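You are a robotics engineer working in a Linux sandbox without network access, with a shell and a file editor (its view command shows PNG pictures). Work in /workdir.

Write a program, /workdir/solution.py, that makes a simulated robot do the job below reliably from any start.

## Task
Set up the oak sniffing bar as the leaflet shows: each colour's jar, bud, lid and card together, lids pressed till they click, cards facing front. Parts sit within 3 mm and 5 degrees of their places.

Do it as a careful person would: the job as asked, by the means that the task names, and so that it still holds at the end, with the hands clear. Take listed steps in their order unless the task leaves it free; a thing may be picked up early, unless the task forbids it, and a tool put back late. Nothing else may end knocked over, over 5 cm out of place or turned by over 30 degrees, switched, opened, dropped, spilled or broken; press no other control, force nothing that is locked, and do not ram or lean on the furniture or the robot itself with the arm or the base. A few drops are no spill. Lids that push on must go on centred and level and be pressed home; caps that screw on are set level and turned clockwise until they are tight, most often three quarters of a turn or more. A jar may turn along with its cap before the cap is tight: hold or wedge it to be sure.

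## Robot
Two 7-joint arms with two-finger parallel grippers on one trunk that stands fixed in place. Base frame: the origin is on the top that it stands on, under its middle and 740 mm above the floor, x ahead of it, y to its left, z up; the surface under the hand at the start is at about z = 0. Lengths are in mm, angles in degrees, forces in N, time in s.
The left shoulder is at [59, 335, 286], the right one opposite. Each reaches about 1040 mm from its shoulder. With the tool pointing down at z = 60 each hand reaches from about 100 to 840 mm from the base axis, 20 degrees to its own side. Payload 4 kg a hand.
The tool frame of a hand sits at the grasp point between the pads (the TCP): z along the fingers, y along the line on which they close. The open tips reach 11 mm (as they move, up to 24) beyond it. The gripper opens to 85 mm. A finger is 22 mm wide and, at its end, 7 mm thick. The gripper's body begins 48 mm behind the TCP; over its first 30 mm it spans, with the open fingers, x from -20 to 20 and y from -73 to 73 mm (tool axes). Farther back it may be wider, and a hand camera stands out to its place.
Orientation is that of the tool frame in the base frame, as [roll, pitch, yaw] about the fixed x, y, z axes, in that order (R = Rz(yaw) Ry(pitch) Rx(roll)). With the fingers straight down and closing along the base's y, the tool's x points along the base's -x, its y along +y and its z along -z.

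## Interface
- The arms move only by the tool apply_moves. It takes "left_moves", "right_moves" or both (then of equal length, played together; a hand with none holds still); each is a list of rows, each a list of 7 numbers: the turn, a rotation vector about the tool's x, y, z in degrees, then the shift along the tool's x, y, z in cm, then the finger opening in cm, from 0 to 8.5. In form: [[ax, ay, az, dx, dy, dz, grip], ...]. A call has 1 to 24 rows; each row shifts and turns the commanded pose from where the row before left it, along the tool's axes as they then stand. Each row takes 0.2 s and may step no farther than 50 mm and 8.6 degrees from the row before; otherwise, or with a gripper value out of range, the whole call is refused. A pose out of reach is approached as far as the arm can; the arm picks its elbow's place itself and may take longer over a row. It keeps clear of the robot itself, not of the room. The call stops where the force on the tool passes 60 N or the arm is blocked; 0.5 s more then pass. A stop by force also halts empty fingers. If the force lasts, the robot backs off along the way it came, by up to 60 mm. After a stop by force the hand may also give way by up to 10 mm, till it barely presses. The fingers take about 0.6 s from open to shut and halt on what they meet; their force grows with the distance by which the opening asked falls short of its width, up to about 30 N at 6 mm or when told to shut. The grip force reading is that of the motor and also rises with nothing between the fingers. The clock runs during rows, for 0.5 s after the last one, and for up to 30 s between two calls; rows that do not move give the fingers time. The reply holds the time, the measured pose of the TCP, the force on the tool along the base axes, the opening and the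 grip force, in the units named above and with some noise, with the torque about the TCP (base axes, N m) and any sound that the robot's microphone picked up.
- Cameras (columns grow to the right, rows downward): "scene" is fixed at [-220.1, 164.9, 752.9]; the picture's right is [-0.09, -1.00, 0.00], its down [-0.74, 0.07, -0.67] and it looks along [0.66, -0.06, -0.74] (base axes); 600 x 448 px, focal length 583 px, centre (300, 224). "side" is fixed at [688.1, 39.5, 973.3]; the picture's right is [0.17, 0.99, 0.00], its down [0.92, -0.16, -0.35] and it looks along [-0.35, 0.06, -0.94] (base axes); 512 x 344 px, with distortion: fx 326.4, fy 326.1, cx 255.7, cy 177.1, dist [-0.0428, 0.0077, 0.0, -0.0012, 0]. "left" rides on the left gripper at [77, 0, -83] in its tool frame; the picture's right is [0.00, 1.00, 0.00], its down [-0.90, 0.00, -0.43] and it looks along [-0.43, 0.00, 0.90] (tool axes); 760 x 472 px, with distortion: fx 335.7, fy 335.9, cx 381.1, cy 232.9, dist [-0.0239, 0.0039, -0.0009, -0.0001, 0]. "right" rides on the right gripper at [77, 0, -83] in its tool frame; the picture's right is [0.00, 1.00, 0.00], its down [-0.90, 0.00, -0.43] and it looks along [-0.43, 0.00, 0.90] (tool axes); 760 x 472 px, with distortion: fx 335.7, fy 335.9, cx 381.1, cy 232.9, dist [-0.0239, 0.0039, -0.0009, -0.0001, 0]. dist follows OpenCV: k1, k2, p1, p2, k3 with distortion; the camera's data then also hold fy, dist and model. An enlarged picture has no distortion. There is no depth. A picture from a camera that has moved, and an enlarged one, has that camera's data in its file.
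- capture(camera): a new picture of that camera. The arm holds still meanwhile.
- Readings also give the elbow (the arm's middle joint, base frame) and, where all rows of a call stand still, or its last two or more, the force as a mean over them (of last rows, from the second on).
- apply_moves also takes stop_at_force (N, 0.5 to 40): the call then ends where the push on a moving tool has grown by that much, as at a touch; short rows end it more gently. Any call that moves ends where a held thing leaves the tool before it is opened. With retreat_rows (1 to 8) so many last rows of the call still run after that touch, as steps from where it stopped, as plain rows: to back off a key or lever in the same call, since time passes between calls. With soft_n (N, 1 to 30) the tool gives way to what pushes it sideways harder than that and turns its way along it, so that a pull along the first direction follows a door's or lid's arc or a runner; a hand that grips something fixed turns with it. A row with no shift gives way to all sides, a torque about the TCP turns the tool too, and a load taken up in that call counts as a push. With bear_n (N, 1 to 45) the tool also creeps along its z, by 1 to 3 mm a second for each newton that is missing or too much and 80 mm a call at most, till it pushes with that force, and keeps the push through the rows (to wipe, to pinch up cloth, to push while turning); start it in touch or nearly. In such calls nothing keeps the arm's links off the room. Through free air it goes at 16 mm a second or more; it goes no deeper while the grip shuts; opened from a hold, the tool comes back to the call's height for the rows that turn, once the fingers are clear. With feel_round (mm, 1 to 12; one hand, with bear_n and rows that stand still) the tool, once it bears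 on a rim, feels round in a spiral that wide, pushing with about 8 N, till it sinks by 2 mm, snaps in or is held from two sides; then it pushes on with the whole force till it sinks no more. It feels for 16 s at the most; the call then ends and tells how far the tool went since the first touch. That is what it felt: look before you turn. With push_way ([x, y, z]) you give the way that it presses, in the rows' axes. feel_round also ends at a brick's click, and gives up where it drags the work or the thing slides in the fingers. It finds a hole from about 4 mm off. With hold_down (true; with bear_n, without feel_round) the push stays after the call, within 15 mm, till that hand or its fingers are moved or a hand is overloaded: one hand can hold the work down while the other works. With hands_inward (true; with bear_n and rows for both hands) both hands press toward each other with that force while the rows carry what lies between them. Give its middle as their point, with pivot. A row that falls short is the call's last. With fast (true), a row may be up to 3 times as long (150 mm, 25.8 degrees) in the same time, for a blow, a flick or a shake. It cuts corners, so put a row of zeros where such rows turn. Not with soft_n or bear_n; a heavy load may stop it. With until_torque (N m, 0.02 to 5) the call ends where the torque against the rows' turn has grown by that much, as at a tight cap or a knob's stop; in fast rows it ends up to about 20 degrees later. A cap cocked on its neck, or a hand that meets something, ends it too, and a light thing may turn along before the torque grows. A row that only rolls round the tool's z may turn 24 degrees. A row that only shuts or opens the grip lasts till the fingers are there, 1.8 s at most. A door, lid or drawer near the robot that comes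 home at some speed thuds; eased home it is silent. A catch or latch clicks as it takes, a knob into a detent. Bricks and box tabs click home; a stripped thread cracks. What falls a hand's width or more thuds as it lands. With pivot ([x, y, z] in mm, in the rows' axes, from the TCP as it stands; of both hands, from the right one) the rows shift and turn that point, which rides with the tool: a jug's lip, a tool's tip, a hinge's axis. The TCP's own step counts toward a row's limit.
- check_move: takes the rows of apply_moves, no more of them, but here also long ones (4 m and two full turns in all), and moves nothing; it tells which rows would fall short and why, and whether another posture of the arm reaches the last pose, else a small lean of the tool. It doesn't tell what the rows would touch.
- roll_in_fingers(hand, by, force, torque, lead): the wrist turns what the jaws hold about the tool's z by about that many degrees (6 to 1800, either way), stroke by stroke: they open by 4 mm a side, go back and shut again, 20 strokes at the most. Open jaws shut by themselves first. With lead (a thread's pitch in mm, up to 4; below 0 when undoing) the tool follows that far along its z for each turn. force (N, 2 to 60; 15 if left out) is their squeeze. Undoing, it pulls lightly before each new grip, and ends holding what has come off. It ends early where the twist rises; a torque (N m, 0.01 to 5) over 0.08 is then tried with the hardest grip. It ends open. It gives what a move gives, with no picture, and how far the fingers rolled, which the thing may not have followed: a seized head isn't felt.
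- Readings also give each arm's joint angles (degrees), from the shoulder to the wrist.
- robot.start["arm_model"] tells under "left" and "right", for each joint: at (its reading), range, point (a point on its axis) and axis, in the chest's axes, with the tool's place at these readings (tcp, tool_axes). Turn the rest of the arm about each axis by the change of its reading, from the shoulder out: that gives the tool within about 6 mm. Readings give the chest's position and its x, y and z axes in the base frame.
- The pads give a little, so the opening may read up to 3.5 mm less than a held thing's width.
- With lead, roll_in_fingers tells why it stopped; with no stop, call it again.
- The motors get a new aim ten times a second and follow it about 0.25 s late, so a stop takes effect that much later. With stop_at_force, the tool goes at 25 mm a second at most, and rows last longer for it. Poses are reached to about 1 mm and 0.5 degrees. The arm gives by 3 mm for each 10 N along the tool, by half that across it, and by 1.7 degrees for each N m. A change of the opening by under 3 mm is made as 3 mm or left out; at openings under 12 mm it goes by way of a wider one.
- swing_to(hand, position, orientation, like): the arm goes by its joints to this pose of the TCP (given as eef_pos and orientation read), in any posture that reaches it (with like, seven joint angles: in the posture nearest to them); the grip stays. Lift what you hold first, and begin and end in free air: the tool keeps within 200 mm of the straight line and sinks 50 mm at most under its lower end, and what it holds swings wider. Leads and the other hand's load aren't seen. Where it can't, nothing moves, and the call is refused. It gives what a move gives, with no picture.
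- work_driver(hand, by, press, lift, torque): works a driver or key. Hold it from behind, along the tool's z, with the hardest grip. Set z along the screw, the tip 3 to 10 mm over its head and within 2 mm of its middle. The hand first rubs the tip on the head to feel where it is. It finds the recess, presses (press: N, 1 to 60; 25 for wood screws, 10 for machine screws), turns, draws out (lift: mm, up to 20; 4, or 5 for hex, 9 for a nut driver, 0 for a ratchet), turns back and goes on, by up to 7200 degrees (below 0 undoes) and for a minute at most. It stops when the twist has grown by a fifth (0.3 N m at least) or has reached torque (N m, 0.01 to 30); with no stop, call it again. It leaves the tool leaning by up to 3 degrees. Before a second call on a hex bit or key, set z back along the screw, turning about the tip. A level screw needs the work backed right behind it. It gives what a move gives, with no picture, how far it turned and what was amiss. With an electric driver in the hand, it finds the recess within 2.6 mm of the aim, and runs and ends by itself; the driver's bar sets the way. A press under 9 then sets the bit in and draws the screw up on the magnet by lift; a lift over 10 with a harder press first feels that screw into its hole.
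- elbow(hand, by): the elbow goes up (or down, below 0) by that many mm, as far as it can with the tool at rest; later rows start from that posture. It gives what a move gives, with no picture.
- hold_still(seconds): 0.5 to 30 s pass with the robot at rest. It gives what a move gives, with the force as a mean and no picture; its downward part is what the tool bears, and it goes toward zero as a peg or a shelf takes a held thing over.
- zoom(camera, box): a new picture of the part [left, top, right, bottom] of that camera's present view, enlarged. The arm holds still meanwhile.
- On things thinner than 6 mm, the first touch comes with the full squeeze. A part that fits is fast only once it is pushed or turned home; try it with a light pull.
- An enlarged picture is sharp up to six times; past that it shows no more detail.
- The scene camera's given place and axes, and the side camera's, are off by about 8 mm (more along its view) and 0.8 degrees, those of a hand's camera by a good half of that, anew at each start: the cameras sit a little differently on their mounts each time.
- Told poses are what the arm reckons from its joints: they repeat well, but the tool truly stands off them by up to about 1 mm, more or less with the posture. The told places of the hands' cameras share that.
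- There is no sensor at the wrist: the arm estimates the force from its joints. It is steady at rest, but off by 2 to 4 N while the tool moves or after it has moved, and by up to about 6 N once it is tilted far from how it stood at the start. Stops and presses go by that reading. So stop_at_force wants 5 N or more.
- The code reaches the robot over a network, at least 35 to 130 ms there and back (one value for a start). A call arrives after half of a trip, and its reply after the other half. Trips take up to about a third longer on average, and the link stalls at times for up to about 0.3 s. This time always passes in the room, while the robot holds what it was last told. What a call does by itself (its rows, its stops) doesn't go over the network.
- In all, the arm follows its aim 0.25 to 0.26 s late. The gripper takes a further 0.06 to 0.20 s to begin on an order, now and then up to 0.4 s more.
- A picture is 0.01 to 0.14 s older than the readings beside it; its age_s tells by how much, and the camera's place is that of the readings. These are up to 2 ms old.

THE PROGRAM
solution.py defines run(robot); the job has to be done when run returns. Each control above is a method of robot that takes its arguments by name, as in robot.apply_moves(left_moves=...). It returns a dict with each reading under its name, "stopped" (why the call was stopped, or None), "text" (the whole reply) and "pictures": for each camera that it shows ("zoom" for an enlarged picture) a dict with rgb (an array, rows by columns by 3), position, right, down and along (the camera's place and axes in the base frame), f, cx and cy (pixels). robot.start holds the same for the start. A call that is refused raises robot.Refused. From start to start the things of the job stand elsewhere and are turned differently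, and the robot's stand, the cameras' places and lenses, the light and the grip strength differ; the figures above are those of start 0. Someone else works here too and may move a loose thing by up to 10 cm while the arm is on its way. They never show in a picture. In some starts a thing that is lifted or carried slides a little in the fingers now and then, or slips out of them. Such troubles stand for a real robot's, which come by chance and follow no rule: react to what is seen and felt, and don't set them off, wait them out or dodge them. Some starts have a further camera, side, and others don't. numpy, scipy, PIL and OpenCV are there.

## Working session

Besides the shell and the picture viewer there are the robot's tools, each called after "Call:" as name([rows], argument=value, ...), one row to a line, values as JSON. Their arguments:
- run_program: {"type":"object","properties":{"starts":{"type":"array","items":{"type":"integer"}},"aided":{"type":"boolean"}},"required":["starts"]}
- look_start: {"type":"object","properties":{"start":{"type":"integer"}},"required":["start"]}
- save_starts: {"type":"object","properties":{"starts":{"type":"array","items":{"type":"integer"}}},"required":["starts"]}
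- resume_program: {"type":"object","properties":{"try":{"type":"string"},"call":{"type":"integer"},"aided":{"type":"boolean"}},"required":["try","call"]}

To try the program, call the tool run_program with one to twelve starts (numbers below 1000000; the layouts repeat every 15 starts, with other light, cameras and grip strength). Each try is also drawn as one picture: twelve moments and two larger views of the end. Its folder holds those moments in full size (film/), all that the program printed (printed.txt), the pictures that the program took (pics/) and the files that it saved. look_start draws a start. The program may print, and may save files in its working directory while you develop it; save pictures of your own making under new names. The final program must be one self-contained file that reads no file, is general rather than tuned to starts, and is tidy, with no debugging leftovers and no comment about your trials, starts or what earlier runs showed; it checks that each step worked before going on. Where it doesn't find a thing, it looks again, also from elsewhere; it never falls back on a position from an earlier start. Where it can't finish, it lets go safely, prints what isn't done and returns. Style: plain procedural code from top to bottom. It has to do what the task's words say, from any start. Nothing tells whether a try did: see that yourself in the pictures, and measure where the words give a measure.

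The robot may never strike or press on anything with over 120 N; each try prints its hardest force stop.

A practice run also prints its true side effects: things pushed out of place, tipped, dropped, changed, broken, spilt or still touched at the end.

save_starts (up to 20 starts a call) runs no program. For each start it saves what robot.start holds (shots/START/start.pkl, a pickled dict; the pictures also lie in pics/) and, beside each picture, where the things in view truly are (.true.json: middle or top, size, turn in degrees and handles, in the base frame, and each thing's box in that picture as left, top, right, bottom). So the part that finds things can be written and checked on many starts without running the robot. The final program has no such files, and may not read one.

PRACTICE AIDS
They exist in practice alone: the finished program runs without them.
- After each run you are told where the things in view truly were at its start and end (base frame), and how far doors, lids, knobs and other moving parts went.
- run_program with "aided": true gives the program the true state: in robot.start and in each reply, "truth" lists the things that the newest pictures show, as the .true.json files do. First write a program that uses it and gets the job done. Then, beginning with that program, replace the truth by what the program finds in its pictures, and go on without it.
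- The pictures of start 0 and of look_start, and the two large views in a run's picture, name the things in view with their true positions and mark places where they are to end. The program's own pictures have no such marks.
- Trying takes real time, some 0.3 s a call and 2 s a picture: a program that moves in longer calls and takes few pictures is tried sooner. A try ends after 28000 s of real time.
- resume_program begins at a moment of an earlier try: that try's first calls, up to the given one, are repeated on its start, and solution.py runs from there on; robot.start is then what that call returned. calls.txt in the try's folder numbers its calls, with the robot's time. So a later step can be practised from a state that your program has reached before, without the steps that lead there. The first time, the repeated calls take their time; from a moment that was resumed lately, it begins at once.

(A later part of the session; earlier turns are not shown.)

```bash
cd /workdir && sed -n 1,520p solution.py
```

```text
"""Sets up the oak sniffing bar in the leaflet's order: jars, buds, lids, cards.

Lengths are in mm and angles in degrees. A pose is [x, y, z, yaw, pitch, roll] in the base frame.
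A thing's pose is that of the middle of its underside; its front faces its own -y, a bud's narrow end its +x.
A hand's pose is that of its TCP, with z up along the wrist, y along the closing line and the camera towards -x.
"""
from collections import Counter
from contextlib import suppress
from types import SimpleNamespace

import cv2
import numpy as np
from scipy.optimize import least_squares
from scipy.spatial.transform import Rotation

COLOURS = ("green", "orange", "purple")
SIDE = {"left": 1, "right": -1}
OTHER = {"left": "right", "right": "left"}
HAND_TO_TOOL = np.diag([-1.0, 1.0, -1.0])
SHOULDER_X, SHOULDER_Y, WRIST_LENGTH = 60, 330, 309

BAR_TOP, STATION_PITCH, JAR_RIM, TRAY_FLOOR, TRAY_RIM, CARD_IN_HOLDER = 26, 96, 67, 4, 8, 5
SEATS = {"jar": (-8, 15), "bud": (-8, 35), "lid": (-8, 61), "card": (42, 15)}
ROUND = ("jar", "lid")

# The kind "flat" is a card that has fallen over. Its length lies along x; face down, its colour is "bright".
# The kind "lying" is a jar on its side. Its axis lies along x, and its pose is that of its coloured foot.
WIDTH = {"jar": 50, "bud": 12, "lid": 56, "card": 3, "flat": 70, "lying": 50}
HEIGHT = {"jar": 52, "bud": 19, "lid": 16, "card": 115, "flat": 3, "lying": 50}
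TIP_HEIGHT = {"jar": 25, "bud": 3, "lid": 3, "card": 88, "flat": -3, "lying": 14}
OPEN = {"jar": 68, "bud": 31, "lid": 72, "card": 22, "flat": 82, "lying": 70}
ENTRY = {"jar": 11, "bud": 32, "lid": 6, "card": 11}

# Grips on a bud: the height of the fingertips and the openings to try. Only the first fits deep into a jar.
BY_SHOULDERS, BY_SIDES = (16.8, np.arange(13.5, 10, -0.125)), (4.5, np.arange(20.75, 18, -0.2))

# How far the shut fingers can move inside a jar, along the hand's x and y.
ROOM_IN_JAR = 4.5, 7.2

# The turn of a bud's lumpy outline, seen from above, against its long axis.
BUD_OUTLINE_SKEW = -1

# The correlation of their lumps from which two pictures count as showing the same side of a bud.
SAME_SIDE = 0.46

# Solids: pose of the middle, half sizes, and the radius by which the outline is rounded outwards.
SHAPES = {
    "jar": [((0, 0, 26, 0, 0, 0), (0, 0, 26), 25)],
    "bud": [((0, 0, 10, 0, 0, 0), (6, 0, 10), 11)],
    "lid": [((0, 0, 8, 0, 0, 0), (0, 0, 8), 28)],
    "card": [((0, 0, 58, 0, 0, 0), (35, 3, 58), 0)],
    "flat": [((0, 0, 2, 0, 0, 0), (58, 35, 2), 0)],
    "lying": [((0, 0, 25, 0, 0, 0), (42, 25, 25), 0)],
    "bar": [((0, 0, 13, 0, 0, 0), (150, 62, 14), 0)],
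    "holder": [((0, 0, 13, 0, 0, 0), (46, 50, 13), 0)],
    "leaflet": [((0, -29, 133, 0, 0, -27), (210, 4, 149), 8), ((0, 67, 133, 0, 0, 12.5), (210, 4, 136), 8),
                ((0, 20, 50, 0, 0, 0), (210, 70, 50), 0)],
    "robot": [((0, 0, 30, 0, 0, 0), (0, 0, 30), 50), ((-20, 0, 80, 0, 0, 0), (90, 28, 32), 0),
              ((-70, 0, 405, 0, -15, 0), (0, 0, 320), 24),
              ((60, 330, 170, 0, 0, 0), (0, 0, 170), 52), ((60, -330, 170, 0, 0, 0), (0, 0, 170), 52)],
}

# The pose of the leaflet's sloping face, with x across and y up the sheet.
LEAFLET_FACE = np.array([0, -96.5, 0, 0, 0, 63])

# Tints: range of hue, range of saturation, least brightness, and the mix of red, green and blue that marks an edge.
TINTS = {
    "green": ((67, 143), (0.25, 2), 0.12, (-1, 1.3, -0.3)),
    "orange": ((-9, 26), (0.45, 2), 0.12, (1, -1, 0)),
    "purple": ((240, 296), (0.25, 2), 0.12, (0.2, -1.2, 1)),
    "oak": ((25, 41), (0.42, 2), 0.12, (1, 0, -1)),
    "amber": ((12, 40), (0.6, 2), 0.12, (1, 0, -1)),
    "white": ((-9, 369), (-1, 0.42), 0.25, (0, 0, 1)),
    "bright": ((-9, 369), (-1, 0.25), 1.2, (0, 0, 1)),
}
BUD_TINTS = {"green": "green", "orange": "amber", "purple": "purple"}

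# The search for a thing: the grid and the turns on which it begins, and the score that counts as a find.
SEARCH = {"bar": (9, range(0, 360, 6), 0.6), "leaflet": (12, range(0, 360, 6), 0.6),
          "holder": (8, range(0, 180, 12), 0.5), "jar": (5, range(1), 0.68), "lid": (4, range(1), 0.8),
          "bud": (3, range(0, 180, 20), 0.84), "card": (4, range(0, 360, 6), 0.75),
          "flat": (5, range(0, 360, 9), 0.3), "lying": (5, range(0, 180, 15), 0.4)}

# How widely the search for a fallen part varies its yaw, pitch and roll.
TUMBLE = {"jar": (0, 0, 0), "lying": (15, 20, 0), "lid": (0, 15, 15), "flat": (15, 20, 12)}

# Poses of the left hand from which to look over the table; the right hand mirrors them.
LOOKOUTS = [(260, 170, 430, 170), (450, 170, 430, 0)]
MORE_LOOKOUTS = [(430, 330, 430, 90), (600, 120, 430, -110), (330, 60, 430, -80)]

# Where the hands meet to pass a part.
MEETING = 380, 0, 380

# How many points of its edges must agree with a picture for a thing to count as measured.
AGREEING = {"bar": 55, "jar": 24, "lid": 40, "card": 65}

S = SimpleNamespace()


class Trouble(Exception):
    """A step did not work out."""


# ---------------------------------------------------------------- geometry

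def pose(*values):
    return np.array(list(values) + [0] * (6 - len(values)), float)


def axes(p):
    return Rotation.from_euler("ZYX", p[3:], degrees=True).as_matrix()


def pose_of(position, rotation):
    return np.r_[position, Rotation.from_matrix(rotation).as_euler("ZYX", degrees=True)]


def to_world(p, points):
    return np.asarray(points, float) @ axes(p).T + p[:3]


def to_local(p, points):
    return (np.asarray(points, float) - p[:3]) @ axes(p)


def compose(p, q):
    return pose_of(to_world(p, q[:3]), axes(p) @ axes(q))


def inverse(p):
    return pose_of(to_local(p, [0, 0, 0]), axes(p).T)


def raised(p, height):
    return p + pose(0, 0, height)


def wrap(angle):
    return (angle + 180) % 360 - 180


def lattice(xs, ys, zs):
    return np.stack(np.meshgrid(xs, ys, zs, indexing="ij"), -1).reshape(-1, 3).astype(float)


def circle(radius, z, count=24):
    a = np.arange(count) * 2 * np.pi / count
    return np.c_[radius * np.cos(a), radius * np.sin(a), np.full(count, z)]


def station(colour):
    return (COLOURS.index(colour) - 1) * STATION_PITCH


def seat(kind, colour):
    """Where a part belongs, by the bar's latest pose."""
    return compose(S.places["bar", None], pose(station(colour), *SEATS[kind]))


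# ---------------------------------------------------------------- moving

def command(name, **arguments):
    try:
        reply = getattr(S.robot, name)(**arguments)
    except S.robot.Refused as refusal:
        raise Trouble(f"{name} was refused: {refusal}")
    if "left_eef_pos" in reply:
        S.readings = reply
    S.clicks += "snap" in str(reply.get("heard"))
    return reply


def reading(hand, name):
    return S.readings[f"{hand}_{name}"]


def hand_pose(hand):
    tool = Rotation.from_euler("xyz", reading(hand, "orientation"), degrees=True).as_matrix()
    return pose_of(reading(hand, "eef_pos"), tool @ HAND_TO_TOOL)


def between(start, goals, step, turn):
    """Poses from start through the goals, no farther apart than step and turn."""
    poses = [start]
    for goal in goals:
        change = goal - poses[-1]
        count = int(max(np.linalg.norm(change[:3]) / step, np.abs(change[3:]).sum() / turn)) + 1
        poses += list(np.linspace(poses[-1], goal, count + 1)[1:])
    return poses


def rows_along(hand, goals, step, turn):
    poses = between(hand_pose(hand), goals, step, turn)
    rows = []
    for a, b in zip(poses, poses[1:]):
        tool = axes(a) @ HAND_TO_TOOL
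        spin = Rotation.from_matrix(tool.T @ axes(b) @ HAND_TO_TOOL).as_rotvec(degrees=True)
        rows.append(np.r_[spin, (b - a)[:3] @ tool / 10, S.opening[hand] / 10].tolist())
    return rows


def play(hand, rows, **options):
    for first in range(0, len(rows), 24):
        reply = command("apply_moves", **{hand + "_moves": rows[first:first + 24]}, **options)
        if reply["stopped"]:
            break
    return reply


def set_opening(hand, *openings):
    """Moves the fingers to each of the openings in turn."""
    S.opening[hand] = openings[-1]
    play(hand, [[0, 0, 0, 0, 0, 0, opening / 10] for opening in np.repeat(openings, 2).tolist()])


def shift(hand, goal, step=30, **options):
    """A straight move that turns the hand the short way round."""
    now = hand_pose(hand)
    goal = pose(*goal[:3], now[3] + wrap(goal[3] - now[3]), *goal[4:])
    return play(hand, rows_along(hand, [goal], step, 6), **options)


def lift(hand, height, step=20):
    goal = raised(hand_pose(hand), height)
    if shift(hand, goal, step)["stopped"] and (S.load[hand] or shift(hand, goal, step)["stopped"]):
        raise Trouble("the hand lost its load or was stopped on its way up")


def lower(hand, z, force, step=4):
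    """Goes straight down to z or to a touch; tells how far above z the hand stays."""
    now = hand_pose(hand)
    shift(hand, raised(now, z - now[2]), step, stop_at_force=force)
    return hand_pose(hand)[2] - z


def settle(hand, goal, point=(0, 0, 0), across=0.5, up=2):
    """Moves to a nearby pose until the given point of the hand is within so much of its place, or up to a touch."""
    for _ in range(5):
        error = to_world(hand_pose(hand), point) - to_world(goal, point)
        if np.hypot(*error[:2]) < across and abs(error[2]) < up and abs(wrap(hand_pose(hand)[3] - goal[3])) < 0.5:
            return
        if "force" in str(shift(hand, goal, 10, stop_at_force=12)["stopped"]):
            return


# ---------------------------------------------------------------- keeping clear

def finger_reach(opening):
    """How far the fingertips reach below the TCP."""
    return np.sqrt(57 ** 2 - (opening / 2 - 6.3) ** 2) - 33


def hand_points(opening):
    """Points on the outside of the fingers, the gripper, its camera and the wrist."""
    tip, half = -finger_reach(opening), opening / 2
    outline = [(11, half, tip), (11, half + 7, tip), (11, half + 14, tip + 14), (14, half + 19, tip + 30),
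               (18, half + 26, tip + 46), (20, 56 + opening / 5, 48), (20, 56 + opening / 5, 70)]
    parts = [lattice((-x, 0, x), (-y, y), [z]) for x, y, z in outline]
    parts += [lattice((-20, 20), (-30, 0, 30), [50]), lattice((-102, -80, -58), (-25, 0, 25), (60, 90, 125)),
              lattice([68], (-30, 0, 30), (90, 120, 150))]
    return np.vstack(parts + [circle(50, z, 12) for z in range(80, 340, 32)])


def load_points(hand):
    """Points on what the hand holds, in the hand's frame."""
    if S.load[hand] is None:
        return np.zeros((0, 3))
    kind, grasp = S.load[hand]
    middle, half, radius = SHAPES[kind][0]
    core = lattice(*[np.unique([-h, 0, h]) for h in half]) + middle[:3]
    return to_world(grasp, (core[:, None] + circle(radius, 0, 8)).reshape(-1, 3))


def solids(ignore=()):
    things = {**S.places, **{part: seat(*part) for part in S.done}, ("robot", None): pose()}
    return [(compose(place, pose(*middle)), half, radius) for name, place in things.items() if name not in ignore
            for middle, half, radius in SHAPES[name[0]]]


def clearance(poses, points, obstacles):
    cloud = np.vstack([to_world(p, points) for p in poses])
    least = np.inf
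    for middle, half, radius in obstacles:
        out = np.maximum(np.abs(to_local(middle, cloud)) - half, 0)
        least = min(least, np.hypot(np.maximum(np.hypot(out[:, 0], out[:, 1]) - radius, 0), out[:, 2]).min())
    return least


def polar(hand, point):
    """Distance and bearing from the hand's shoulder."""
    x, y = point[0] - SHOULDER_X, point[1] - SIDE[hand] * SHOULDER_Y
    return np.array([np.hypot(x, y), np.degrees(np.arctan2(y, x))])


def wrist_polar(hand, p):
    return polar(hand, to_world(p, (0, 0, WRIST_LENGTH)))


def unwrapped(hand, goal):
    """The goal with its yaw on the turn that keeps the arm's last joint in range, and that joint's angle there."""
    now = hand_pose(hand)
    swing = wrist_polar(hand, goal)[1] - wrist_polar(hand, now)[1]
    neutral = now[3] + swing + SIDE[hand] * reading(hand, "joint angles")[6]
    twist = wrap(goal[3] - neutral)
    return pose(*goal[:3], neutral + twist, *goal[4:]), abs(twist)


def route(hand, goal, below=0):
    """Poses that lead up, round the shoulder and down to the goal, or None. The arm must also reach below it."""
    now, goal = hand_pose(hand), unwrapped(hand, goal)[0]
    points = np.vstack([hand_points(S.opening[hand]), load_points(hand)])
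    lowest = 88 - min((points @ axes(p)[2]).min() for p in (now, goal))
    sweep = np.linspace(now, goal, 7)
    distance, bearing = np.linspace(polar(hand, now), polar(hand, goal), 7).T
    arc = sweep.copy()
    arc[:, 0] = SHOULDER_X + distance * np.cos(np.radians(bearing))
    arc[:, 1] = SIDE[hand] * SHOULDER_Y + distance * np.sin(np.radians(bearing))
    obstacles, tries = solids(), 0
    margin = min(18, clearance([raised(p, max(lowest - p[2], 0)) for p in (now, goal)], points, obstacles) - 1)
    for floor in lowest + np.array([0, -28, 25, 50, 90, 140, 210]):
        for way in (sweep.copy(), arc.copy()):
            way[:, 2] = np.maximum(way[:, 2], floor)
            if clearance(between(way[0], way[1:], 15, 10), points, obstacles) < max(margin, 4):
                continue
            rows = rows_along(hand, [*way, goal, raised(goal, -below)], 400, 90)
            if "short" not in command("check_move", **{hand + "_moves": rows})["text"]:
                return [*way, goal]
            tries += 1
            if tries == 6:
                return None
    return None


def follow(hand, way):
    reply = play(hand, rows_along(hand, way + way[-1:], 40, 8))
    if reply["stopped"]:
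        raise Trouble(reply["stopped"])
    now = hand_pose(hand)
    if np.linalg.norm(now[:3] - way[-1][:3]) > 12 or abs(wrap(now[3] - way[-1][3])) > 4:
        S.awkward.append((hand, way[-1]))
        raise Trouble("the arm fell short of its goal")


def travel(hand, goal):
    """Takes the hand to the goal if there is a clear way; tells whether it did."""
    use(hand)
    way = route(hand, goal)
    if way:
        follow(hand, way)
    return bool(way)


def unwind(hand):
    """Raises an arm and brings it into its elbow-up posture in front of its shoulder."""
    lift(hand, 430 - hand_pose(hand)[2], 40)
    command("swing_to", hand=hand, position=[400, SIDE[hand] * SHOULDER_Y, 430], orientation=[180, 0, 0],
            like=[0, 10, 0, 70, 0, 100, 0])


def park(hand):
    goal = pose(230, SIDE[hand] * 590, 450, 180 + SIDE[hand] * 57)
    with suppress(Trouble):
        if way := route(hand, goal):
            return follow(hand, way)
    unwind(hand)
    if way := route(hand, goal):
        follow(hand, way)


def use(hand):
    """One arm works at a time; the other waits at its side."""
    if S.active != hand:
        park(S.active)
        S.active = hand


def usable_hands():
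    """The hands that may go to work, the active one first."""
    return [S.active] if S.load[S.active] else sorted(SIDE, key=lambda hand: hand != S.active)


def failures_at(hand, p):
    """How often the hand was held up at much the same place and turn."""
    return sum(other == hand and np.hypot(*(p - q)[:2]) < 20 and abs(wrap(p[3] - q[3])) < 40 for other, q in S.awkward)


def choices(options, opening, above, ignore, hands):
    """Pairs of a hand and one of the poses, the roomiest and easiest first."""
    points, obstacles, ranked = hand_points(opening), solids(ignore), []
    for option in options:
        room = clearance([raised(option, z) for z in np.linspace(0, above, 6)], points, obstacles)
        for hand in hands:
            if room > 3 and 248 < wrist_polar(hand, option)[0] < 700:
                strain = max(unwrapped(hand, option)[1] - 100, 0) / 8 + abs(option[4]) / 2
                cost = strain + 60 / min(room, 20) + 6 * (hand != S.active) + 20 * failures_at(hand, option)
                ranked.append((cost, hand, option))
    return [entry[1:] for entry in sorted(ranked, key=lambda entry: entry[0])]


def approach(options, opening, above, ignore, hands=None):
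    """Takes a hand to so much above the best of the poses that it can reach; tells the hand and that pose."""
    hands = hands or usable_hands()
    for count in (8, 24, 90):
        best = choices(options, opening, above, ignore, hands)[:count]
        for hand, option in sorted(best, key=lambda choice: choice[0] != best[0][0]):
            use(hand)
            if S.load[hand] is None:
                S.opening[hand] = opening
            way = route(hand, raised(option, above), above)
            if way:
                follow(hand, way)
                return hand, option
        if best:
            with suppress(Trouble):
                unwind(S.active)
    raise Trouble("no hand finds a clear way there")


# ---------------------------------------------------------------- pictures

def band(values, low, high, blur):
    return np.clip(np.minimum(values - low, high - values) / (2 * blur) + 0.5, 0, 1)


def balanced(rgb):
    """The picture divided by the colour of its grey surfaces."""
    for limit in (0.3, 0.15, 0.1):
        few = rgb[::4, ::4].reshape(-1, 3)
        value = few.max(1)
        grey = (np.ptp(few, axis=1) < limit * value) & (value > 0.4 * np.percentile(value, 90))
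        if grey.any():
            rgb = rgb / np.median(few[grey], axis=0)
    return rgb


def tint_maps(rgb):
    """How much each pixel looks like each of the tints."""
    hue, saturation, value = cv2.split(cv2.cvtColor(rgb, cv2.COLOR_RGB2HSV))
    return np.dstack([band(hue, *hues, 2) * band(saturation, *saturations, 0.07) * band(value, least, 99, 0.04)
                      for hues, saturations, least, _ in TINTS.values()])


def view_of(picture, hand):
    """A picture without distortion, with its camera as it was told."""
    lens = np.array([[picture["f"], 0, picture["cx"] - 0.5], [0, picture.get("fy", picture["f"]), picture["cy"] - 0.5],
                     [0, 0, 1]])
    rgb = picture["rgb"]
    if "dist" in picture:
        rgb = cv2.undistort(rgb, lens, np.array(picture["dist"]))
    soft = cv2.GaussianBlur(balanced(rgb.astype(np.float32)), (0, 0), 0.8)
    told = pose_of(picture["position"], np.array([picture["right"], picture["down"], picture["along"]]).T)
    return SimpleNamespace(soft=soft, tints=tint_maps(soft), lens=lens, told=told, hand=hand)


def camera(view):
    return compose(view.told, S.mount[view.hand])


def pixels(view, local):
    """Where points of the camera's frame lie in the picture."""
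    return local[..., :2] / np.maximum(local[..., 2:], 1) * view.lens[[0, 1], [0, 1]] + view.lens[:2, 2]


def project(view, points):
    return pixels(view, to_local(camera(view), points))


def sample(picture, uv):
    return cv2.remap(picture, uv.astype(np.float32), None, cv2.INTER_LINEAR)


# ---------------------------------------------------------------- finding things

def frame(x, y, z, half_x, half_y, step):
    """Points round a level rectangle."""
    xs, ys = (np.linspace(-half, half, int(2 * half / step) + 2) for half in (half_x, half_y))
    return np.vstack([lattice(xs, (-half_y, half_y), [z]), lattice((-half_x, half_x), ys[1:-1], [z])]) + (x, y, 0)


def pattern(kind, colour):
    """Groups of points on and round a thing, each with a tint that speaks for it or against it, and a weight."""
    if kind == "bar":
        labels = [(frame(station(c), -49, 27, 31, 6.5, 14), c, 0.17) for c in COLOURS]
        top, around = lattice(np.linspace(-143, 143, 7), (-30, 12, 55), [26]), frame(0, 0, 13, 170, 82, 50)
        return labels + [(top, "oak", 0.5), (around, "oak", -0.5)]
    if kind == "leaflet":
        drawings = np.linspace((-178, 206, 0), (-114, 192, 0), 6), np.linspace((-75, 68, 0), (25, 38, 0), 6)
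        paper = lattice(np.linspace(-190, 190, 9), (18, 150), [0]), lattice((-105, 200), (50, 90), [0])
        groups = [(frame(126, 68, 0, 62, 21, 21), "amber", 0.4), (np.vstack(drawings), "amber", 0.4),
                  (lattice((-52, -42), (108, 120), [0]), "green", 0.1),
                  (lattice((14, 26), (80, 92), [0]), "purple", 0.1), (np.vstack(paper), "oak", -1)]
        return [(to_world(LEAFLET_FACE, points), tint, weight) for points, tint, weight in groups]
    if kind == "holder":
        around = frame(0, 0, 13, 62, 66, 20)
        return [(frame(0, 0, 26, 42, 46, 15), "oak", 0.7), (around, "oak", -0.7), (around, "white", 0.3)]
    if kind == "jar":
        return [(np.vstack([circle(6, 12, 4), circle(20, 12, 12)]), colour, 1), (circle(38, 14), colour, -1)]
    if kind == "lid":
        return [(np.vstack([circle(19, 14, 12), circle(25.5, 14, 12)]), colour, 1),
                (circle(6, 13, 6), colour, -0.5), (circle(35, 9), colour, -0.7)]
    if kind == "bud":
        tint = BUD_TINTS[colour]
        inner, outer = circle(1, 10, 16) * (13.5, 8, 1), circle(1, 10, 24) * (20, 14, 1)
        return [(np.vstack([inner * (0.4, 0.4, 1), inner]), tint, 1), (outer, tint, -0.6),
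                (circle(27, 10), tint, -0.4), (circle(30, 10), "oak", -0.3)]
    if kind == "lying":
        rims = to_world(pose(0, 0, 25, 0, 90), np.vstack([circle(23.5, z, 12) for z in (-8.5, 8.5)]))
        return [(rims, colour, 1), (lattice((-22, 22), (-8, 0, 8), [25]), colour, -1),
                (lattice((-6, 6), (-29, 29), [25]), colour, -0.7)]
    if kind == "flat":
        heading, text = (lattice(xs, np.linspace(-22, 22, 7), [3]) for xs in ((16, 22, 28, 34), (-36, -22, -8, 4)))
        weights = (0.2, 0.2) if colour == "bright" else (0.5, -0.5)
        return [(frame(0, 0, 3, 55.7, 33.2, 12), colour, 0.6), (frame(0, 0, 3, 60, 37.5, 12), colour, -1),
                (heading, colour, weights[0]), (text, colour, weights[1])]
    return [(lattice(np.linspace(-32, 32, 9), [-1.4], (90, 112)), colour, 0.6),
            (lattice((-32.5, 32.5), [-1.4], np.linspace(70, 110, 5)), colour, 0.4),
            (lattice(np.linspace(-32, 32, 9), [-1.4], [122]), colour, -0.6),
            (lattice((-39, 39), [-1.4], np.linspace(70, 110, 5)), colour, -0.6)]
```

```bash
cd /workdir && sed -n 520,1010p solution.py
```

```text
def unhidden(view, kind, colour, z):
    """The view's tints, blank where other things lie that could be taken for this one."""
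    tints = view.tints.copy()
    ignore = [(kind, colour), ("robot", None)]
    if colour in COLOURS:
        ignore += [(k, c) for k in SEATS for c in COLOURS if c != colour]
    if z > BAR_TOP - 5:
        ignore += [("bar", None), ("holder", None)]
    for middle, half, radius in solids(ignore):
        corners = lattice(*[(-h, h) for h in half])[:, None] + circle(radius + 3, 0, 8)
        outline = project(view, to_world(middle, corners.reshape(-1, 3))).clip(-9000, 9000).astype(np.int32)
        blank = cv2.fillConvexPoly(np.zeros(tints.shape[:2], np.uint8), cv2.convexHull(outline), 1)
        tints[blank > 0] = 0
    return tints


def scores(view, tints, groups, places):
    """How well a pattern at each of many poses agrees with the view; 1 is the best."""
    eye, total = camera(view), 0
    turns = axes(eye).T @ Rotation.from_euler("ZYX", places[:, 3:], degrees=True).as_matrix()
    for points, tint, weight in groups:
        uv = pixels(view, points @ turns.swapaxes(1, 2) + to_local(eye, places[:, None, :3]))
        total = total + weight * sample(tints[..., list(TINTS).index(tint)], uv).mean(1)
    return total


def locate(view, kind, colour, z, near=(300, 0), reach=680, ruled_out=()):
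    """The best score for a thing in the view, away from the places that are ruled out, and its pose there."""
    groups, tints, eye = pattern(kind, colour), unhidden(view, kind, colour, z), camera(view)
    step, turns, _ = SEARCH[kind]
    guesses = []
    for points, tint, _ in groups[:3 if kind == "bar" else 1]:
        rows, columns = np.nonzero(tints[::2, ::2, list(TINTS).index(tint)] > 0.5)
        rays = np.c_[2 * columns, 2 * rows, np.ones(len(rows))] @ np.linalg.inv(view.lens).T @ axes(eye).T
        spots = eye[:3] + rays * (z + points[0, 2] - eye[2]) / np.minimum(rays[:, 2:], -0.01)
        spots = np.unique(np.round(spots[:, :2] / step), axis=0) * step
        for yaw in turns:
            middles = spots - to_world(pose(0, 0, 0, yaw), points[0])[:2]
            guesses.append(np.c_[middles, np.tile((z, yaw, 0, 0), (len(middles), 1))])
    places = np.vstack(guesses)
    places = places[np.linalg.norm(places[:, :2] - near[:2], axis=1) < reach]
    for other in ruled_out:
        places = places[np.linalg.norm(places[:, :2] - other[:2], axis=1) > 100]
    if kind == "card":
        bearing = np.degrees(np.arctan2(eye[1] - places[:, 1], eye[0] - places[:, 0]))
        places = places[np.abs(wrap(bearing - places[:, 3] + 90)) < 70]
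    if not len(places):
        return 0, None
    moves = lattice(*[(-1, 0, 1)] * 3) @ [pose(step), pose(0, step), pose(0, 0, 0, turns.step * (len(turns) > 1))]
    for shrink in (2, 3, 5, 8, 14, 0):
        batches = np.array_split(places, len(places) // 9000 + 1)
        values = np.concatenate([scores(view, tints, groups, batch) for batch in batches])
        places = places[np.argsort(-values)[:40]]
        if shrink:
            places = np.unique((places[:, None] + moves / shrink).reshape(-1, 6), axis=0)
    return values.max(), places[0]


def refine(views, kind, colour, place, spread):
    """The best score for a thing near a place, at any height and tilt, and its pose there."""
    dice, groups, places = np.random.default_rng(0), pattern(kind, colour), place[None]
    for shrink in 0.85 ** np.arange(22):
        places = np.vstack([places, dice.choice(places, 2000) + dice.normal(0, spread, (2000, 6)) * shrink])
        values = np.mean([scores(view, view.tints, groups, places) for view in views], axis=0)
        places = places[np.argsort(-values)[:25]]
    return values.max(), places[0]


# ---------------------------------------------------------------- measuring by edges

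def path(corners, step=4):
    """Points along straight lines through the corners."""
    corners = np.array(corners, float)
    pieces = [np.linspace(a, b, int(np.linalg.norm(b - a) / step) + 2)[:-1] for a, b in zip(corners, corners[1:])]
    return np.vstack(pieces + [corners[-1:]])


def sides(x, y, z, half_x, half_y):
    """The four sides of a level rectangle, anticlockwise from its front."""
    corners = np.array([(-1, -1, 0), (1, -1, 0), (1, 1, 0), (-1, 1, 0)]) * (half_x, half_y, 0) + (x, y, z)
    return [path([a, b]) for a, b in zip(corners, np.roll(corners, -1, 0))]


def arc(radius, z, middle, half):
    a = np.radians(middle + np.linspace(-half, half, int(abs(half) / 3) + 2))
    return np.c_[radius * np.cos(a), radius * np.sin(a), np.full(len(a), z)]


def edges(kind, colour, eye):
    """Lines where a tint ends, for an eye in the thing's frame; seen from above, the tint is on their left."""
    if kind == "bar":
        far = eye[1] > -62, eye[0] < 150, eye[1] < 62, eye[0] > -150
        outline = [(side, "oak") for side, sharp in zip(sides(0, 0, BAR_TOP, 150, 62), far) if sharp]
        return outline + [(side, c) for c in COLOURS for side in sides(station(c), -49, 26.8, 34, 9)]
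    if kind == "flat":
        return [(side, colour) for side in sides(0, 0, 3, 56.8, 34.25)]
    if kind == "card":
        x = 35 if eye[0] > 0 else -35
        front, back = (path([(x, y, 2), (x, y, 115), (-x, y, 115)], 3)[::1 if x * y > 0 else -1] for y in (-1.4, 1.4))
        ends = [path([(end, -0.8, z), (end, 0.8, z)], 0.15)[::end // 35] for end, z in ((x, 0), (x, 115), (-x, 115))]
        return [(line, "white") for line in [front, *ends, back][:5 if eye[1] < 5 else 4]]
    if kind == "bud":
        radii, middle = np.array([16.5, 10, 9.5]), (0, 0, 9.5)
        x, y, z = (eye - middle) / radii
        facing = pose(0, 0, 0, *np.degrees([np.arctan2(y, x), np.arctan2(np.hypot(x, y), z)]))
        return [(to_world(facing, arc(1, 0.1, 0, 180)) * radii + middle, BUD_TINTS[colour])]
    near = np.degrees(np.arctan2(eye[1], eye[0]))
    wall = np.degrees(np.arccos(28 / max(np.hypot(*eye[:2]), 30))) - 3
    if kind == "jar":
        return [(arc(24.8, 1.5, near, wall), colour), (arc(23.9, 19.7, near + 180, 75), colour),
                (arc(22, 52, near, 40), colour)]
    return [(arc(27.8, 0, near, wall), colour), (arc(27.9, 14.2, near + 180, 175 - wall), colour),
            (arc(17.7, 14.7, near, -60), colour)]


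def edge_points(view, place, kind, colour):
    """For each edge: its points in the thing's frame, the outward normals in the picture, and its tint."""
    for line, tint in edges(kind, colour, to_local(place, camera(view)[:3])):
        along = np.diff(project(view, to_world(place, line)), axis=0)
        normals = along[:, ::-1] * (-1, 1) / (np.linalg.norm(along, axis=1, keepdims=True) + 1e-9)
        points = (line[1:] + line[:-1]) / 2
        shown = (to_world(place, points)[:, 2] > BAR_TOP + 3) | (kind != "card")
        if shown.any():
            yield points[shown], normals[shown], tint


def drops(view, uv, normals, tint):
    """How steeply the tint falls off along the normals, and whether it is there on the inner side."""
    fall = (sample(view.soft, uv - normals) - sample(view.soft, uv + normals)) @ TINTS[tint][3]
    within = np.all((uv > 8) & (uv < np.array(view.soft.shape[1::-1]) - 8), axis=-1)
    return np.maximum(fall, 0), within & (sample(view.tints[..., list(TINTS).index(tint)], uv - 2 * normals) > 0.3)


def align(view, kind, colour, place, shifts):
    """The place, shifted by that one of the shifts which lays its edges best on those of the view."""
    total, eye = 0, camera(view)
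    for points, normals, tint in edge_points(view, place, kind, colour):
        uv = pixels(view, to_local(eye, to_world(place, points + shifts[:, None])))
        fall, valid = drops(view, uv, normals, tint)
        total = total + (np.sqrt(np.minimum(fall, 0.5)) * valid).sum(1)
    return compose(place, pose(*shifts[total.argmax()]))


def trace(view, place, kind, colour, reach):
    """Looks across a thing's edges; tells points of them, where they are seen, the normals there, and weights."""
    found, offsets = [], np.arange(-reach - 2, reach + 2.1, 0.5)
    for points, normals, tint in edge_points(view, place, kind, colour):
        uv = project(view, to_world(place, points))
        fall, valid = drops(view, uv[:, None] + offsets[:, None] * normals[:, None], normals[:, None], tint)
        best = (fall * valid * (3 - np.abs(offsets) / reach))[:, 4:-4].argmax(1)[:, None] + np.arange(9)
        fall, valid = np.take_along_axis(fall, best, 1), np.take_along_axis(valid, best, 1)
        peak = np.maximum(fall - fall.max(1, keepdims=True) / 2, 1e-9)
        seen = uv + normals * np.average(offsets[best], axis=1, weights=peak)[:, None]
        found.append(np.c_[points, seen, normals, np.clip(fall[:, 4] / 0.04 - 1, 0, 1) * valid[:, 4]])
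    found = np.vstack(found)
    return np.split(found[found[:, 7] > 0], (3, 5, 7), axis=1)


def fit(views, kind, colour, place, spread, reaches=(5, 3, 2), mount_spread=(0,) * 6):
    """The pose near a place whose edges agree best with the views, and how many points of them agree.

    The spreads tell how far the pose, in its own frame, and the camera's mount may be off.
    """
    spreads = np.r_[spread, mount_spread].astype(float)
    scale, mount = np.diag(spreads)[spreads > 0], S.mount[views[0].hand]

    def moved(values):
        change = values @ scale
        S.mount[views[0].hand] = mount + change[6:]
        return compose(place, change[:6])

    def misses(values):
        now = moved(values)
        return np.concatenate([((project(view, to_world(now, points)) - seen) * normals * weights).sum(1) / reach
                               for view, (points, seen, normals, weights) in zip(views, traces)])

    def costs(values):
        miss = misses(values)
        return np.r_[np.sign(miss) * np.sqrt(np.log1p((5 * miss) ** 2)), values]

    values = np.zeros(len(scale))
    for reach in reaches:
        traces = [trace(view, moved(values), kind, colour, reach) for view in views]
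        values = least_squares(costs, values, ftol=1e-4, max_nfev=20).x
    return moved(values), np.sum(np.abs(misses(values)) < 0.4)


# ---------------------------------------------------------------- looking

def look(hand):
    return view_of(command("capture", camera=hand)["pictures"][hand], hand)


def look_closer(view, place, half):
    """An enlarged view of what a view shows within so many pixels of a place."""
    u, v = np.clip(project(view, place[:3]), half, np.array(view.soft.shape[1::-1]) - half).astype(int).tolist()
    reply = command("zoom", camera=view.hand, box=[u - half, v - half, u + half, v + half])
    return view_of(reply["pictures"]["zoom"], view.hand)


def look_down(place, height, yaws=range(0, 360, 30), aside=0):
    """A list with a view from above the place; it is empty if no hand gets there."""
    try:
        return [look(approach([compose(pose(*place[:2], height, yaw), pose(aside)) for yaw in yaws], 85, 0, [])[0])]
    except Trouble:
        return []


def look_round(lookouts):
    """Yields views of the table from those lookouts that the hands can reach."""
    for hand in usable_hands():
        for x, y, z, yaw in lookouts:
            if travel(hand, pose(x, SIDE[hand] * y, z, SIDE[hand] * yaw)):
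                yield look(hand)


def sightings(views, kind, colour, z, ruled_out=(), enough=1):
    """The poses at which the views show a thing, first the one on which they agree best."""
    enough = min(enough, SEARCH[kind][2])
    found = [locate(view, kind, colour, z, ruled_out=ruled_out) for view in views]
    found = [(score, place) for score, place in found if score > 0.8 * enough]
    votes = [(score + sum(s * s for s, p in found if np.linalg.norm((p - place)[:2]) < 30), place)
             for score, place in found if score > enough]
    return [place for _, place in sorted(votes, key=lambda vote: -vote[0])]


def find(views, kind, colour, z=0):
    """Finds a thing in the views, and adds views from other lookouts for as long as it is not seen."""
    more = look_round(MORE_LOOKOUTS + LOOKOUTS)
    while not (seen := sightings(views, kind, colour, z)):
        if (view := next(more, None)) is None:
            raise Trouble(f"no view shows the {kind}")
        views.append(view)
    S.places[kind, colour] = seen[0]


def look_at_front(place):
    return look_down(compose(place, pose(0, -70)), 230, place[3] + np.array([90, 70, 110, 50, 130]))


def round_the_holder(views):
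    """Yields views from all sides of each thing that looks like the card holder, and from other lookouts."""
    visited = []
    for lookouts in ([], MORE_LOOKOUTS, [], [], LOOKOUTS, []):
        for place in sightings(views, "holder", None, 0, visited)[:1]:
            visited.append(place)
            for turn in (0, 180, 90, 270):
                yield from look_at_front(place + pose(0, 0, 0, turn))
        yield from look_round(lookouts)


def find_cards(views, wanted):
    """Finds the cards in their holder by their printed fronts; a wanted one tells from where to look at all."""
    colours = [colour for colour in COLOURS if ("card", colour) not in S.done]
    for thing in [("holder", None)] + [("card", colour) for colour in colours]:
        S.places.pop(thing, None)
    more = round_the_holder(views)
    while not (seen := [place for c in wanted for place in sightings(views, "card", c, CARD_IN_HOLDER)]):
        if (view := next(more, None)) is None:
            raise Trouble("no view shows the cards")
        views.append(view)
    views += look_at_front(seen[0])
    for colour in colours:
        with suppress(Trouble):
            find(views, "card", colour, CARD_IN_HOLDER)
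    near = [p for (kind, _), p in S.places.items() if kind == "card" and np.linalg.norm((p - seen[0])[:2]) < 100]
    S.places["holder", None] = pose(*np.mean(near or seen[:1], axis=0)[:2], 0, seen[0][3])


def calibrate(hand):
    """Finds how the hand's camera sits on its mount, from views of the bar with the hand turned and shifted."""
    bar, views = S.places["bar", None], []
    for x, z, turns in ((0, 320, (-90, 90)), (-85, 170, (120, 0, -120)), (85, 170, (-120, 0, 120))):
        for turn in turns:
            above = to_world(bar, (x, -25, z))
            if travel(hand, pose(*above, 180 + polar(hand, above)[1] + turn)):
                views.append(look(hand))
    if len(views) < 3:
        raise Trouble(f"the {hand} hand cannot look at the bar")
    bar = max((locate(view, "bar", None, 0) for view in views[:2]), key=lambda found: found[0])[1]
    for some in (views[:2], views):
        bar, agreeing = fit(some, "bar", None, bar, (10, 10, 0, 3, 0, 0), (20, 14, 10, 6, 4), (5, 5, 8, 0.5, 0.5, 0.5))
    if agreeing < 100 * len(views):
        raise Trouble(f"the {hand} camera's views of the bar do not agree")
    S.places["bar", None] = bar


def survey():
    for hand in SIDE:
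        lift(hand, 430 - hand_pose(hand)[2], 40)
    for hand in SIDE:
        unwind(hand)
    views = list(look_round(LOOKOUTS))
    find(views, "bar", None)
    find(views, "leaflet", None)
    for hand in usable_hands():
        calibrate(hand)
    find(views, "leaflet", None)
    find_cards(views, COLOURS)
    for kind, z in (("lid", 0), ("jar", 0), ("bud", TRAY_FLOOR)):
        for colour in COLOURS:
            find(views, kind, colour, z)


def measure(view, kind, colour, place, reach):
    """The exact pose of a part that stands within so many mm of the place, or None."""
    shifts = np.arange(-reach, reach + 0.1, 0.75)
    if kind == "bud":
        score, place = locate(view, kind, colour, place[2], place, reach)
        if score < 0.75:
            return None
        return fit([view], kind, colour, place, (3, 3, 0, 10, 0, 0), (9, 9))[0]
    if kind == "card":
        place = align(view, kind, colour, place, lattice([0], shifts, [0]))
        place, agreeing = fit([view], kind, colour, place, (3, 5, 0, 3, 0, 3), (14, 8, 4, 3, 2))
    else:
        place = align(view, kind, colour, place, lattice(shifts, shifts, [0]))
        place, agreeing = fit([view], kind, colour, place, (3, 3, 0.3, 0, 0, 0))
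    return place if agreeing >= AGREEING[kind] else None


def spot(view, kind, colour):
    """Measures a loose part at its last place, or where the view shows it now."""
    last = S.places[kind, colour]
    if kind not in SEATS:
        return refine([view], kind, colour, last, (2, 2, 0, 1, 0, 0))[1]
    place = measure(view, kind, colour, last, 14)
    if place is None and kind != "card":
        score, rough = locate(view, kind, colour, last[2], last, 130)
        place = measure(view, kind, colour, rough, 40) if score > 0.5 else None
        if place is None and kind == "lid" and score > 0.92:
            place = rough
    if place is None:
        raise Trouble("it is not where it was")
    if kind in ROUND:
        return pose(*place[:2], *last[2:4], *place[4:])
    if kind == "card":
        place[:2] = to_world(place, (0, 0, 10))[:2]
    else:
        place[3] = last[3] + wrap(2 * (place[3] - last[3])) / 2
    return pose(*place[:4])


def points_backwards(view, colour, place):
    """Whether the narrow end of a bud that lies at this place points to the place's -x."""
    along = np.arange(-24, 24.1, 0.5)
    points = to_world(place, lattice(along, np.arange(-16, 16.1, 0.5), [9.5])).reshape(len(along), -1, 3)
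    widths = sample(view.tints[..., list(TINTS).index(BUD_TINTS[colour])], project(view, points)).sum(1) + 1e-6
    return widths @ (along - np.average(along, weights=widths)) ** 3 < 0


def shows_holes(view, place):
    """Whether a lid at this place has its top up, where a ring of two dozen dark holes is."""
    rings = np.array([circle(radius, 14.5, 240) for radius in (21, 22, 23, 24)])
    brightness = np.log(sample(view.soft, project(view, to_world(place, rings))).sum(2) + 0.05)
    return np.abs(np.fft.rfft(brightness)[:, 23:26]).max() / 120 > 0.05


def refit_bar(view):
    """Measures the bar in a close view, which also takes up the arm's own error in this posture."""
    place, agreeing = fit([view], "bar", None, S.places["bar", None] * (1, 1, 0, 1, 0, 0), (2, 2, 0.5, 0.7, 0.2, 0.2),
                          (12, 8, 5, 3, 2))
    if agreeing < AGREEING["bar"]:
        find([], "bar", None)
        raise Trouble("the bar is not seen where it was")
    S.places["bar", None] = place


def refit_load(view, colour):
    """Measures how the held part sits in the fingers, starting from how it was taken."""
    kind, now = S.load[view.hand][0], hand_pose(view.hand)
    place = compose(now, S.first_grasp)
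    if kind == "card":
        place, agreeing = fit([view], kind, colour, place, (2, 0.5, 1.5, 0.5, 0.5, 0.5), (16, 8, 4, 3, 2))
    else:
        place = compose(place, pose(0, 0, 0, now[3] - place[3]))
        place = align(view, kind, colour, place, lattice(np.arange(-6, 6.1, 0.5), (-1, 0, 1), np.arange(-9, 4, 0.5)))
        place, agreeing = fit([view], kind, colour, place, (3, 1, 3, 0, 0.5, 0))
    if agreeing >= AGREEING[kind]:
        S.load[view.hand] = kind, compose(inverse(now), place)


def floor_patch(view, place):
    """Points round a bud's place, in its frame, and the logarithm of the view's brightness there."""
    grid = np.arange(-24, 24.1, 0.3)
    points = lattice(grid, grid, [12.5]).reshape(len(grid), len(grid), 3)
    return points, np.log(sample(view.soft, project(view, to_world(place, points))).sum(2) + 0.05)


def lumps(view, place, fine=1, coarse=3):
    """The light and dark spots round a bud's place, between two sizes."""
    patch = floor_patch(view, place)[1]
    return cv2.GaussianBlur(patch, (0, 0), fine) - cv2.GaussianBlur(patch, (0, 0), coarse)


def oval(points, half_x, half_y):
    """Below 1 for points within a level oval."""
    return np.hypot(points[..., 0] / half_x, points[..., 1] / half_y)


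def holds_bud(view, colour):
    """Tells a bud in its jar from the jar's smooth floor by its rough surface."""
    middle = oval(floor_patch(view, seat("bud", colour))[0], 13, 8) < 1
    return np.median(np.abs(lumps(view, seat("bud", colour), 2, 6.7))[middle]) > 0.018


def bud_in_jar(view, colour):
    """The pose at which a bud's tapered outline best covers what is rough on a jar's floor, in its seat's frame."""
    points, patch = floor_patch(view, seat("bud", colour))
    rough = np.hypot(*np.gradient(patch))
    rough = cv2.morphologyEx(rough, cv2.MORPH_CLOSE, cv2.getStructuringElement(cv2.MORPH_ELLIPSE, (5, 5)))
    floor = oval(points, 18.7, 18.7) < 1
    level = np.sqrt(np.prod(np.percentile(rough[floor], (30, 75))))
    votes, found = (np.minimum(rough / level, 2) - 1) * floor, []
    for yaw in range(360):
        x, y, _ = to_local(pose(0, 0, 0, yaw + BUD_OUTLINE_SKEW), points).transpose(2, 0, 1)
        outline = band(np.linalg.norm([x / 16.8, y / (10 - x / 15)], 2.5, axis=0), -1, 1, 0.1)
        sums = cv2.filter2D(votes, -1, outline, borderType=cv2.BORDER_CONSTANT)
        found.append((sums.max(), *points.reshape(-1, 3)[sums.argmax(), :2], 0, wrap(2 * yaw) / 2))
    return pose(*max(found)[1:])


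def portray(colour):
    """Keeps a picture of the lumps on a bud's upper side, as it lies in the tray."""
    for view in look_down(S.places["bud", colour], 180, aside=77):
        place = S.places["bud", colour] = spot(view, "bud", colour)
        close = look_closer(view, place, 55)
        place[3] += 180 * points_backwards(close, colour, place)
        S.portraits[colour] = lumps(close, place)[38:-38, 57:-57]


def over_jar(colour, tips, aside=0):
    """Both poses of a shut hand along the bar that have its fingertips at this pose in the frame of a bud's seat."""
    middle = compose(seat("bud", colour), tips)
    return [compose(compose(middle, pose(0, 0, 0, turn)), pose(aside, 0, finger_reach(0))) for turn in (0, 180)]


def look_into_jar(colour):
    """Tells a bud's pose in its seat's frame, and how much the side that is up looks like its portrait."""
    view = look(approach(over_jar(colour, pose(0, 0, 56), 55), 0, 0, [])[0])
    refit_bar(view)
    close = look_closer(view, seat("bud", colour), 90)
    place = bud_in_jar(close, colour)
    if colour not in S.portraits:
        return place, 1
    turned = {yaw: lumps(close, seat("bud", colour) + pose(0, 0, 0, yaw)) for yaw in range(0, 360, 3)}
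    likeness, yaw = max((cv2.matchTemplate(patch, S.portraits[colour], cv2.TM_CCOEFF_NORMED).max(), yaw)
                        for yaw, patch in turned.items())
    if likeness > SAME_SIDE and abs(wrap(yaw - place[3])) > 90:
        place[3] = wrap(place[3] + 180)
    return place, likeness


def top_offset(view, colour):
    """How far the white top edge of a card in its slot stands behind the slot's middle."""
    slot = seat("card", colour)
    along, across = np.arange(4, 33, 2) * np.sign(to_local(slot, camera(view)[:3])[0]), np.arange(-14, 12, 0.25)
    points = to_world(slot, lattice(along, across, [HEIGHT["card"]])).reshape(len(along), len(across), 3)
    white = np.percentile(sample(view.soft, project(view, points)).min(2), 10, axis=0)
    rise = white[6:] - white[:-6]
    return across[rise.argmax() + 3] + WIDTH["card"] / 2 if rise.max() > 0.25 else np.inf


def resting(views, kind, colour, place):
    """The pose of a fallen part: level if it is nearly so; if it is round and leans, then about its own y."""
    if kind in ROUND:
        place = fit(views, kind, colour, place, (5, 5, 15, 0, 4, 4), (8, 5, 3, 2))[0]
        x, y, z = axes(place)[:, 2]
        place = pose(*place[:3], *np.degrees([np.arctan2(y, x), np.arccos(z) if z < 0.978 else 0]))
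    ground = 0 if place[2] < 6 else BAR_TOP if abs(place[2] - BAR_TOP) < 6 else place[2]
    return pose(*place[:2], ground, place[3]) if axes(place)[2, 2] > 0.99 else place


def find_fallen(kind, colour):
    """Looks for a part that has left the fingers, however it stands, lies or leans; tells as what it is found."""
    guises = {"jar": [("jar", colour), ("lying", colour)], "lid": [("lid", colour)],
              "card": [("flat", colour), ("flat", "bright")]}[kind]
    for guise in guises:
        S.places.pop(guise, None)
    views = look_down(hand_pose(S.active), 260) + list(look_round(LOOKOUTS + MORE_LOOKOUTS * (kind in ROUND)))
    found = []
    for guise in guises:
        visited, spread = [], (15, 15, 15, *TUMBLE[guise[0]])
        while len(visited) < 2 and (seen := sightings(views, *guise, BAR_TOP, visited, 0.4)):
            visited.append(seen[0])
            if close := [view for yaw in (0, 120, 240) for view in look_down(seen[0], 210, range(yaw, yaw + 90, 30))]:
                found.append((*refine(close, *guise, seen[0], spread), guise, close))
    for score, place, guise, close in sorted(found, key=lambda entry: -entry[0]):
        if score > 0.65 and axes(place)[2, 2] > 0.5:
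            S.places[guise] = resting(close, *guise, place)
```

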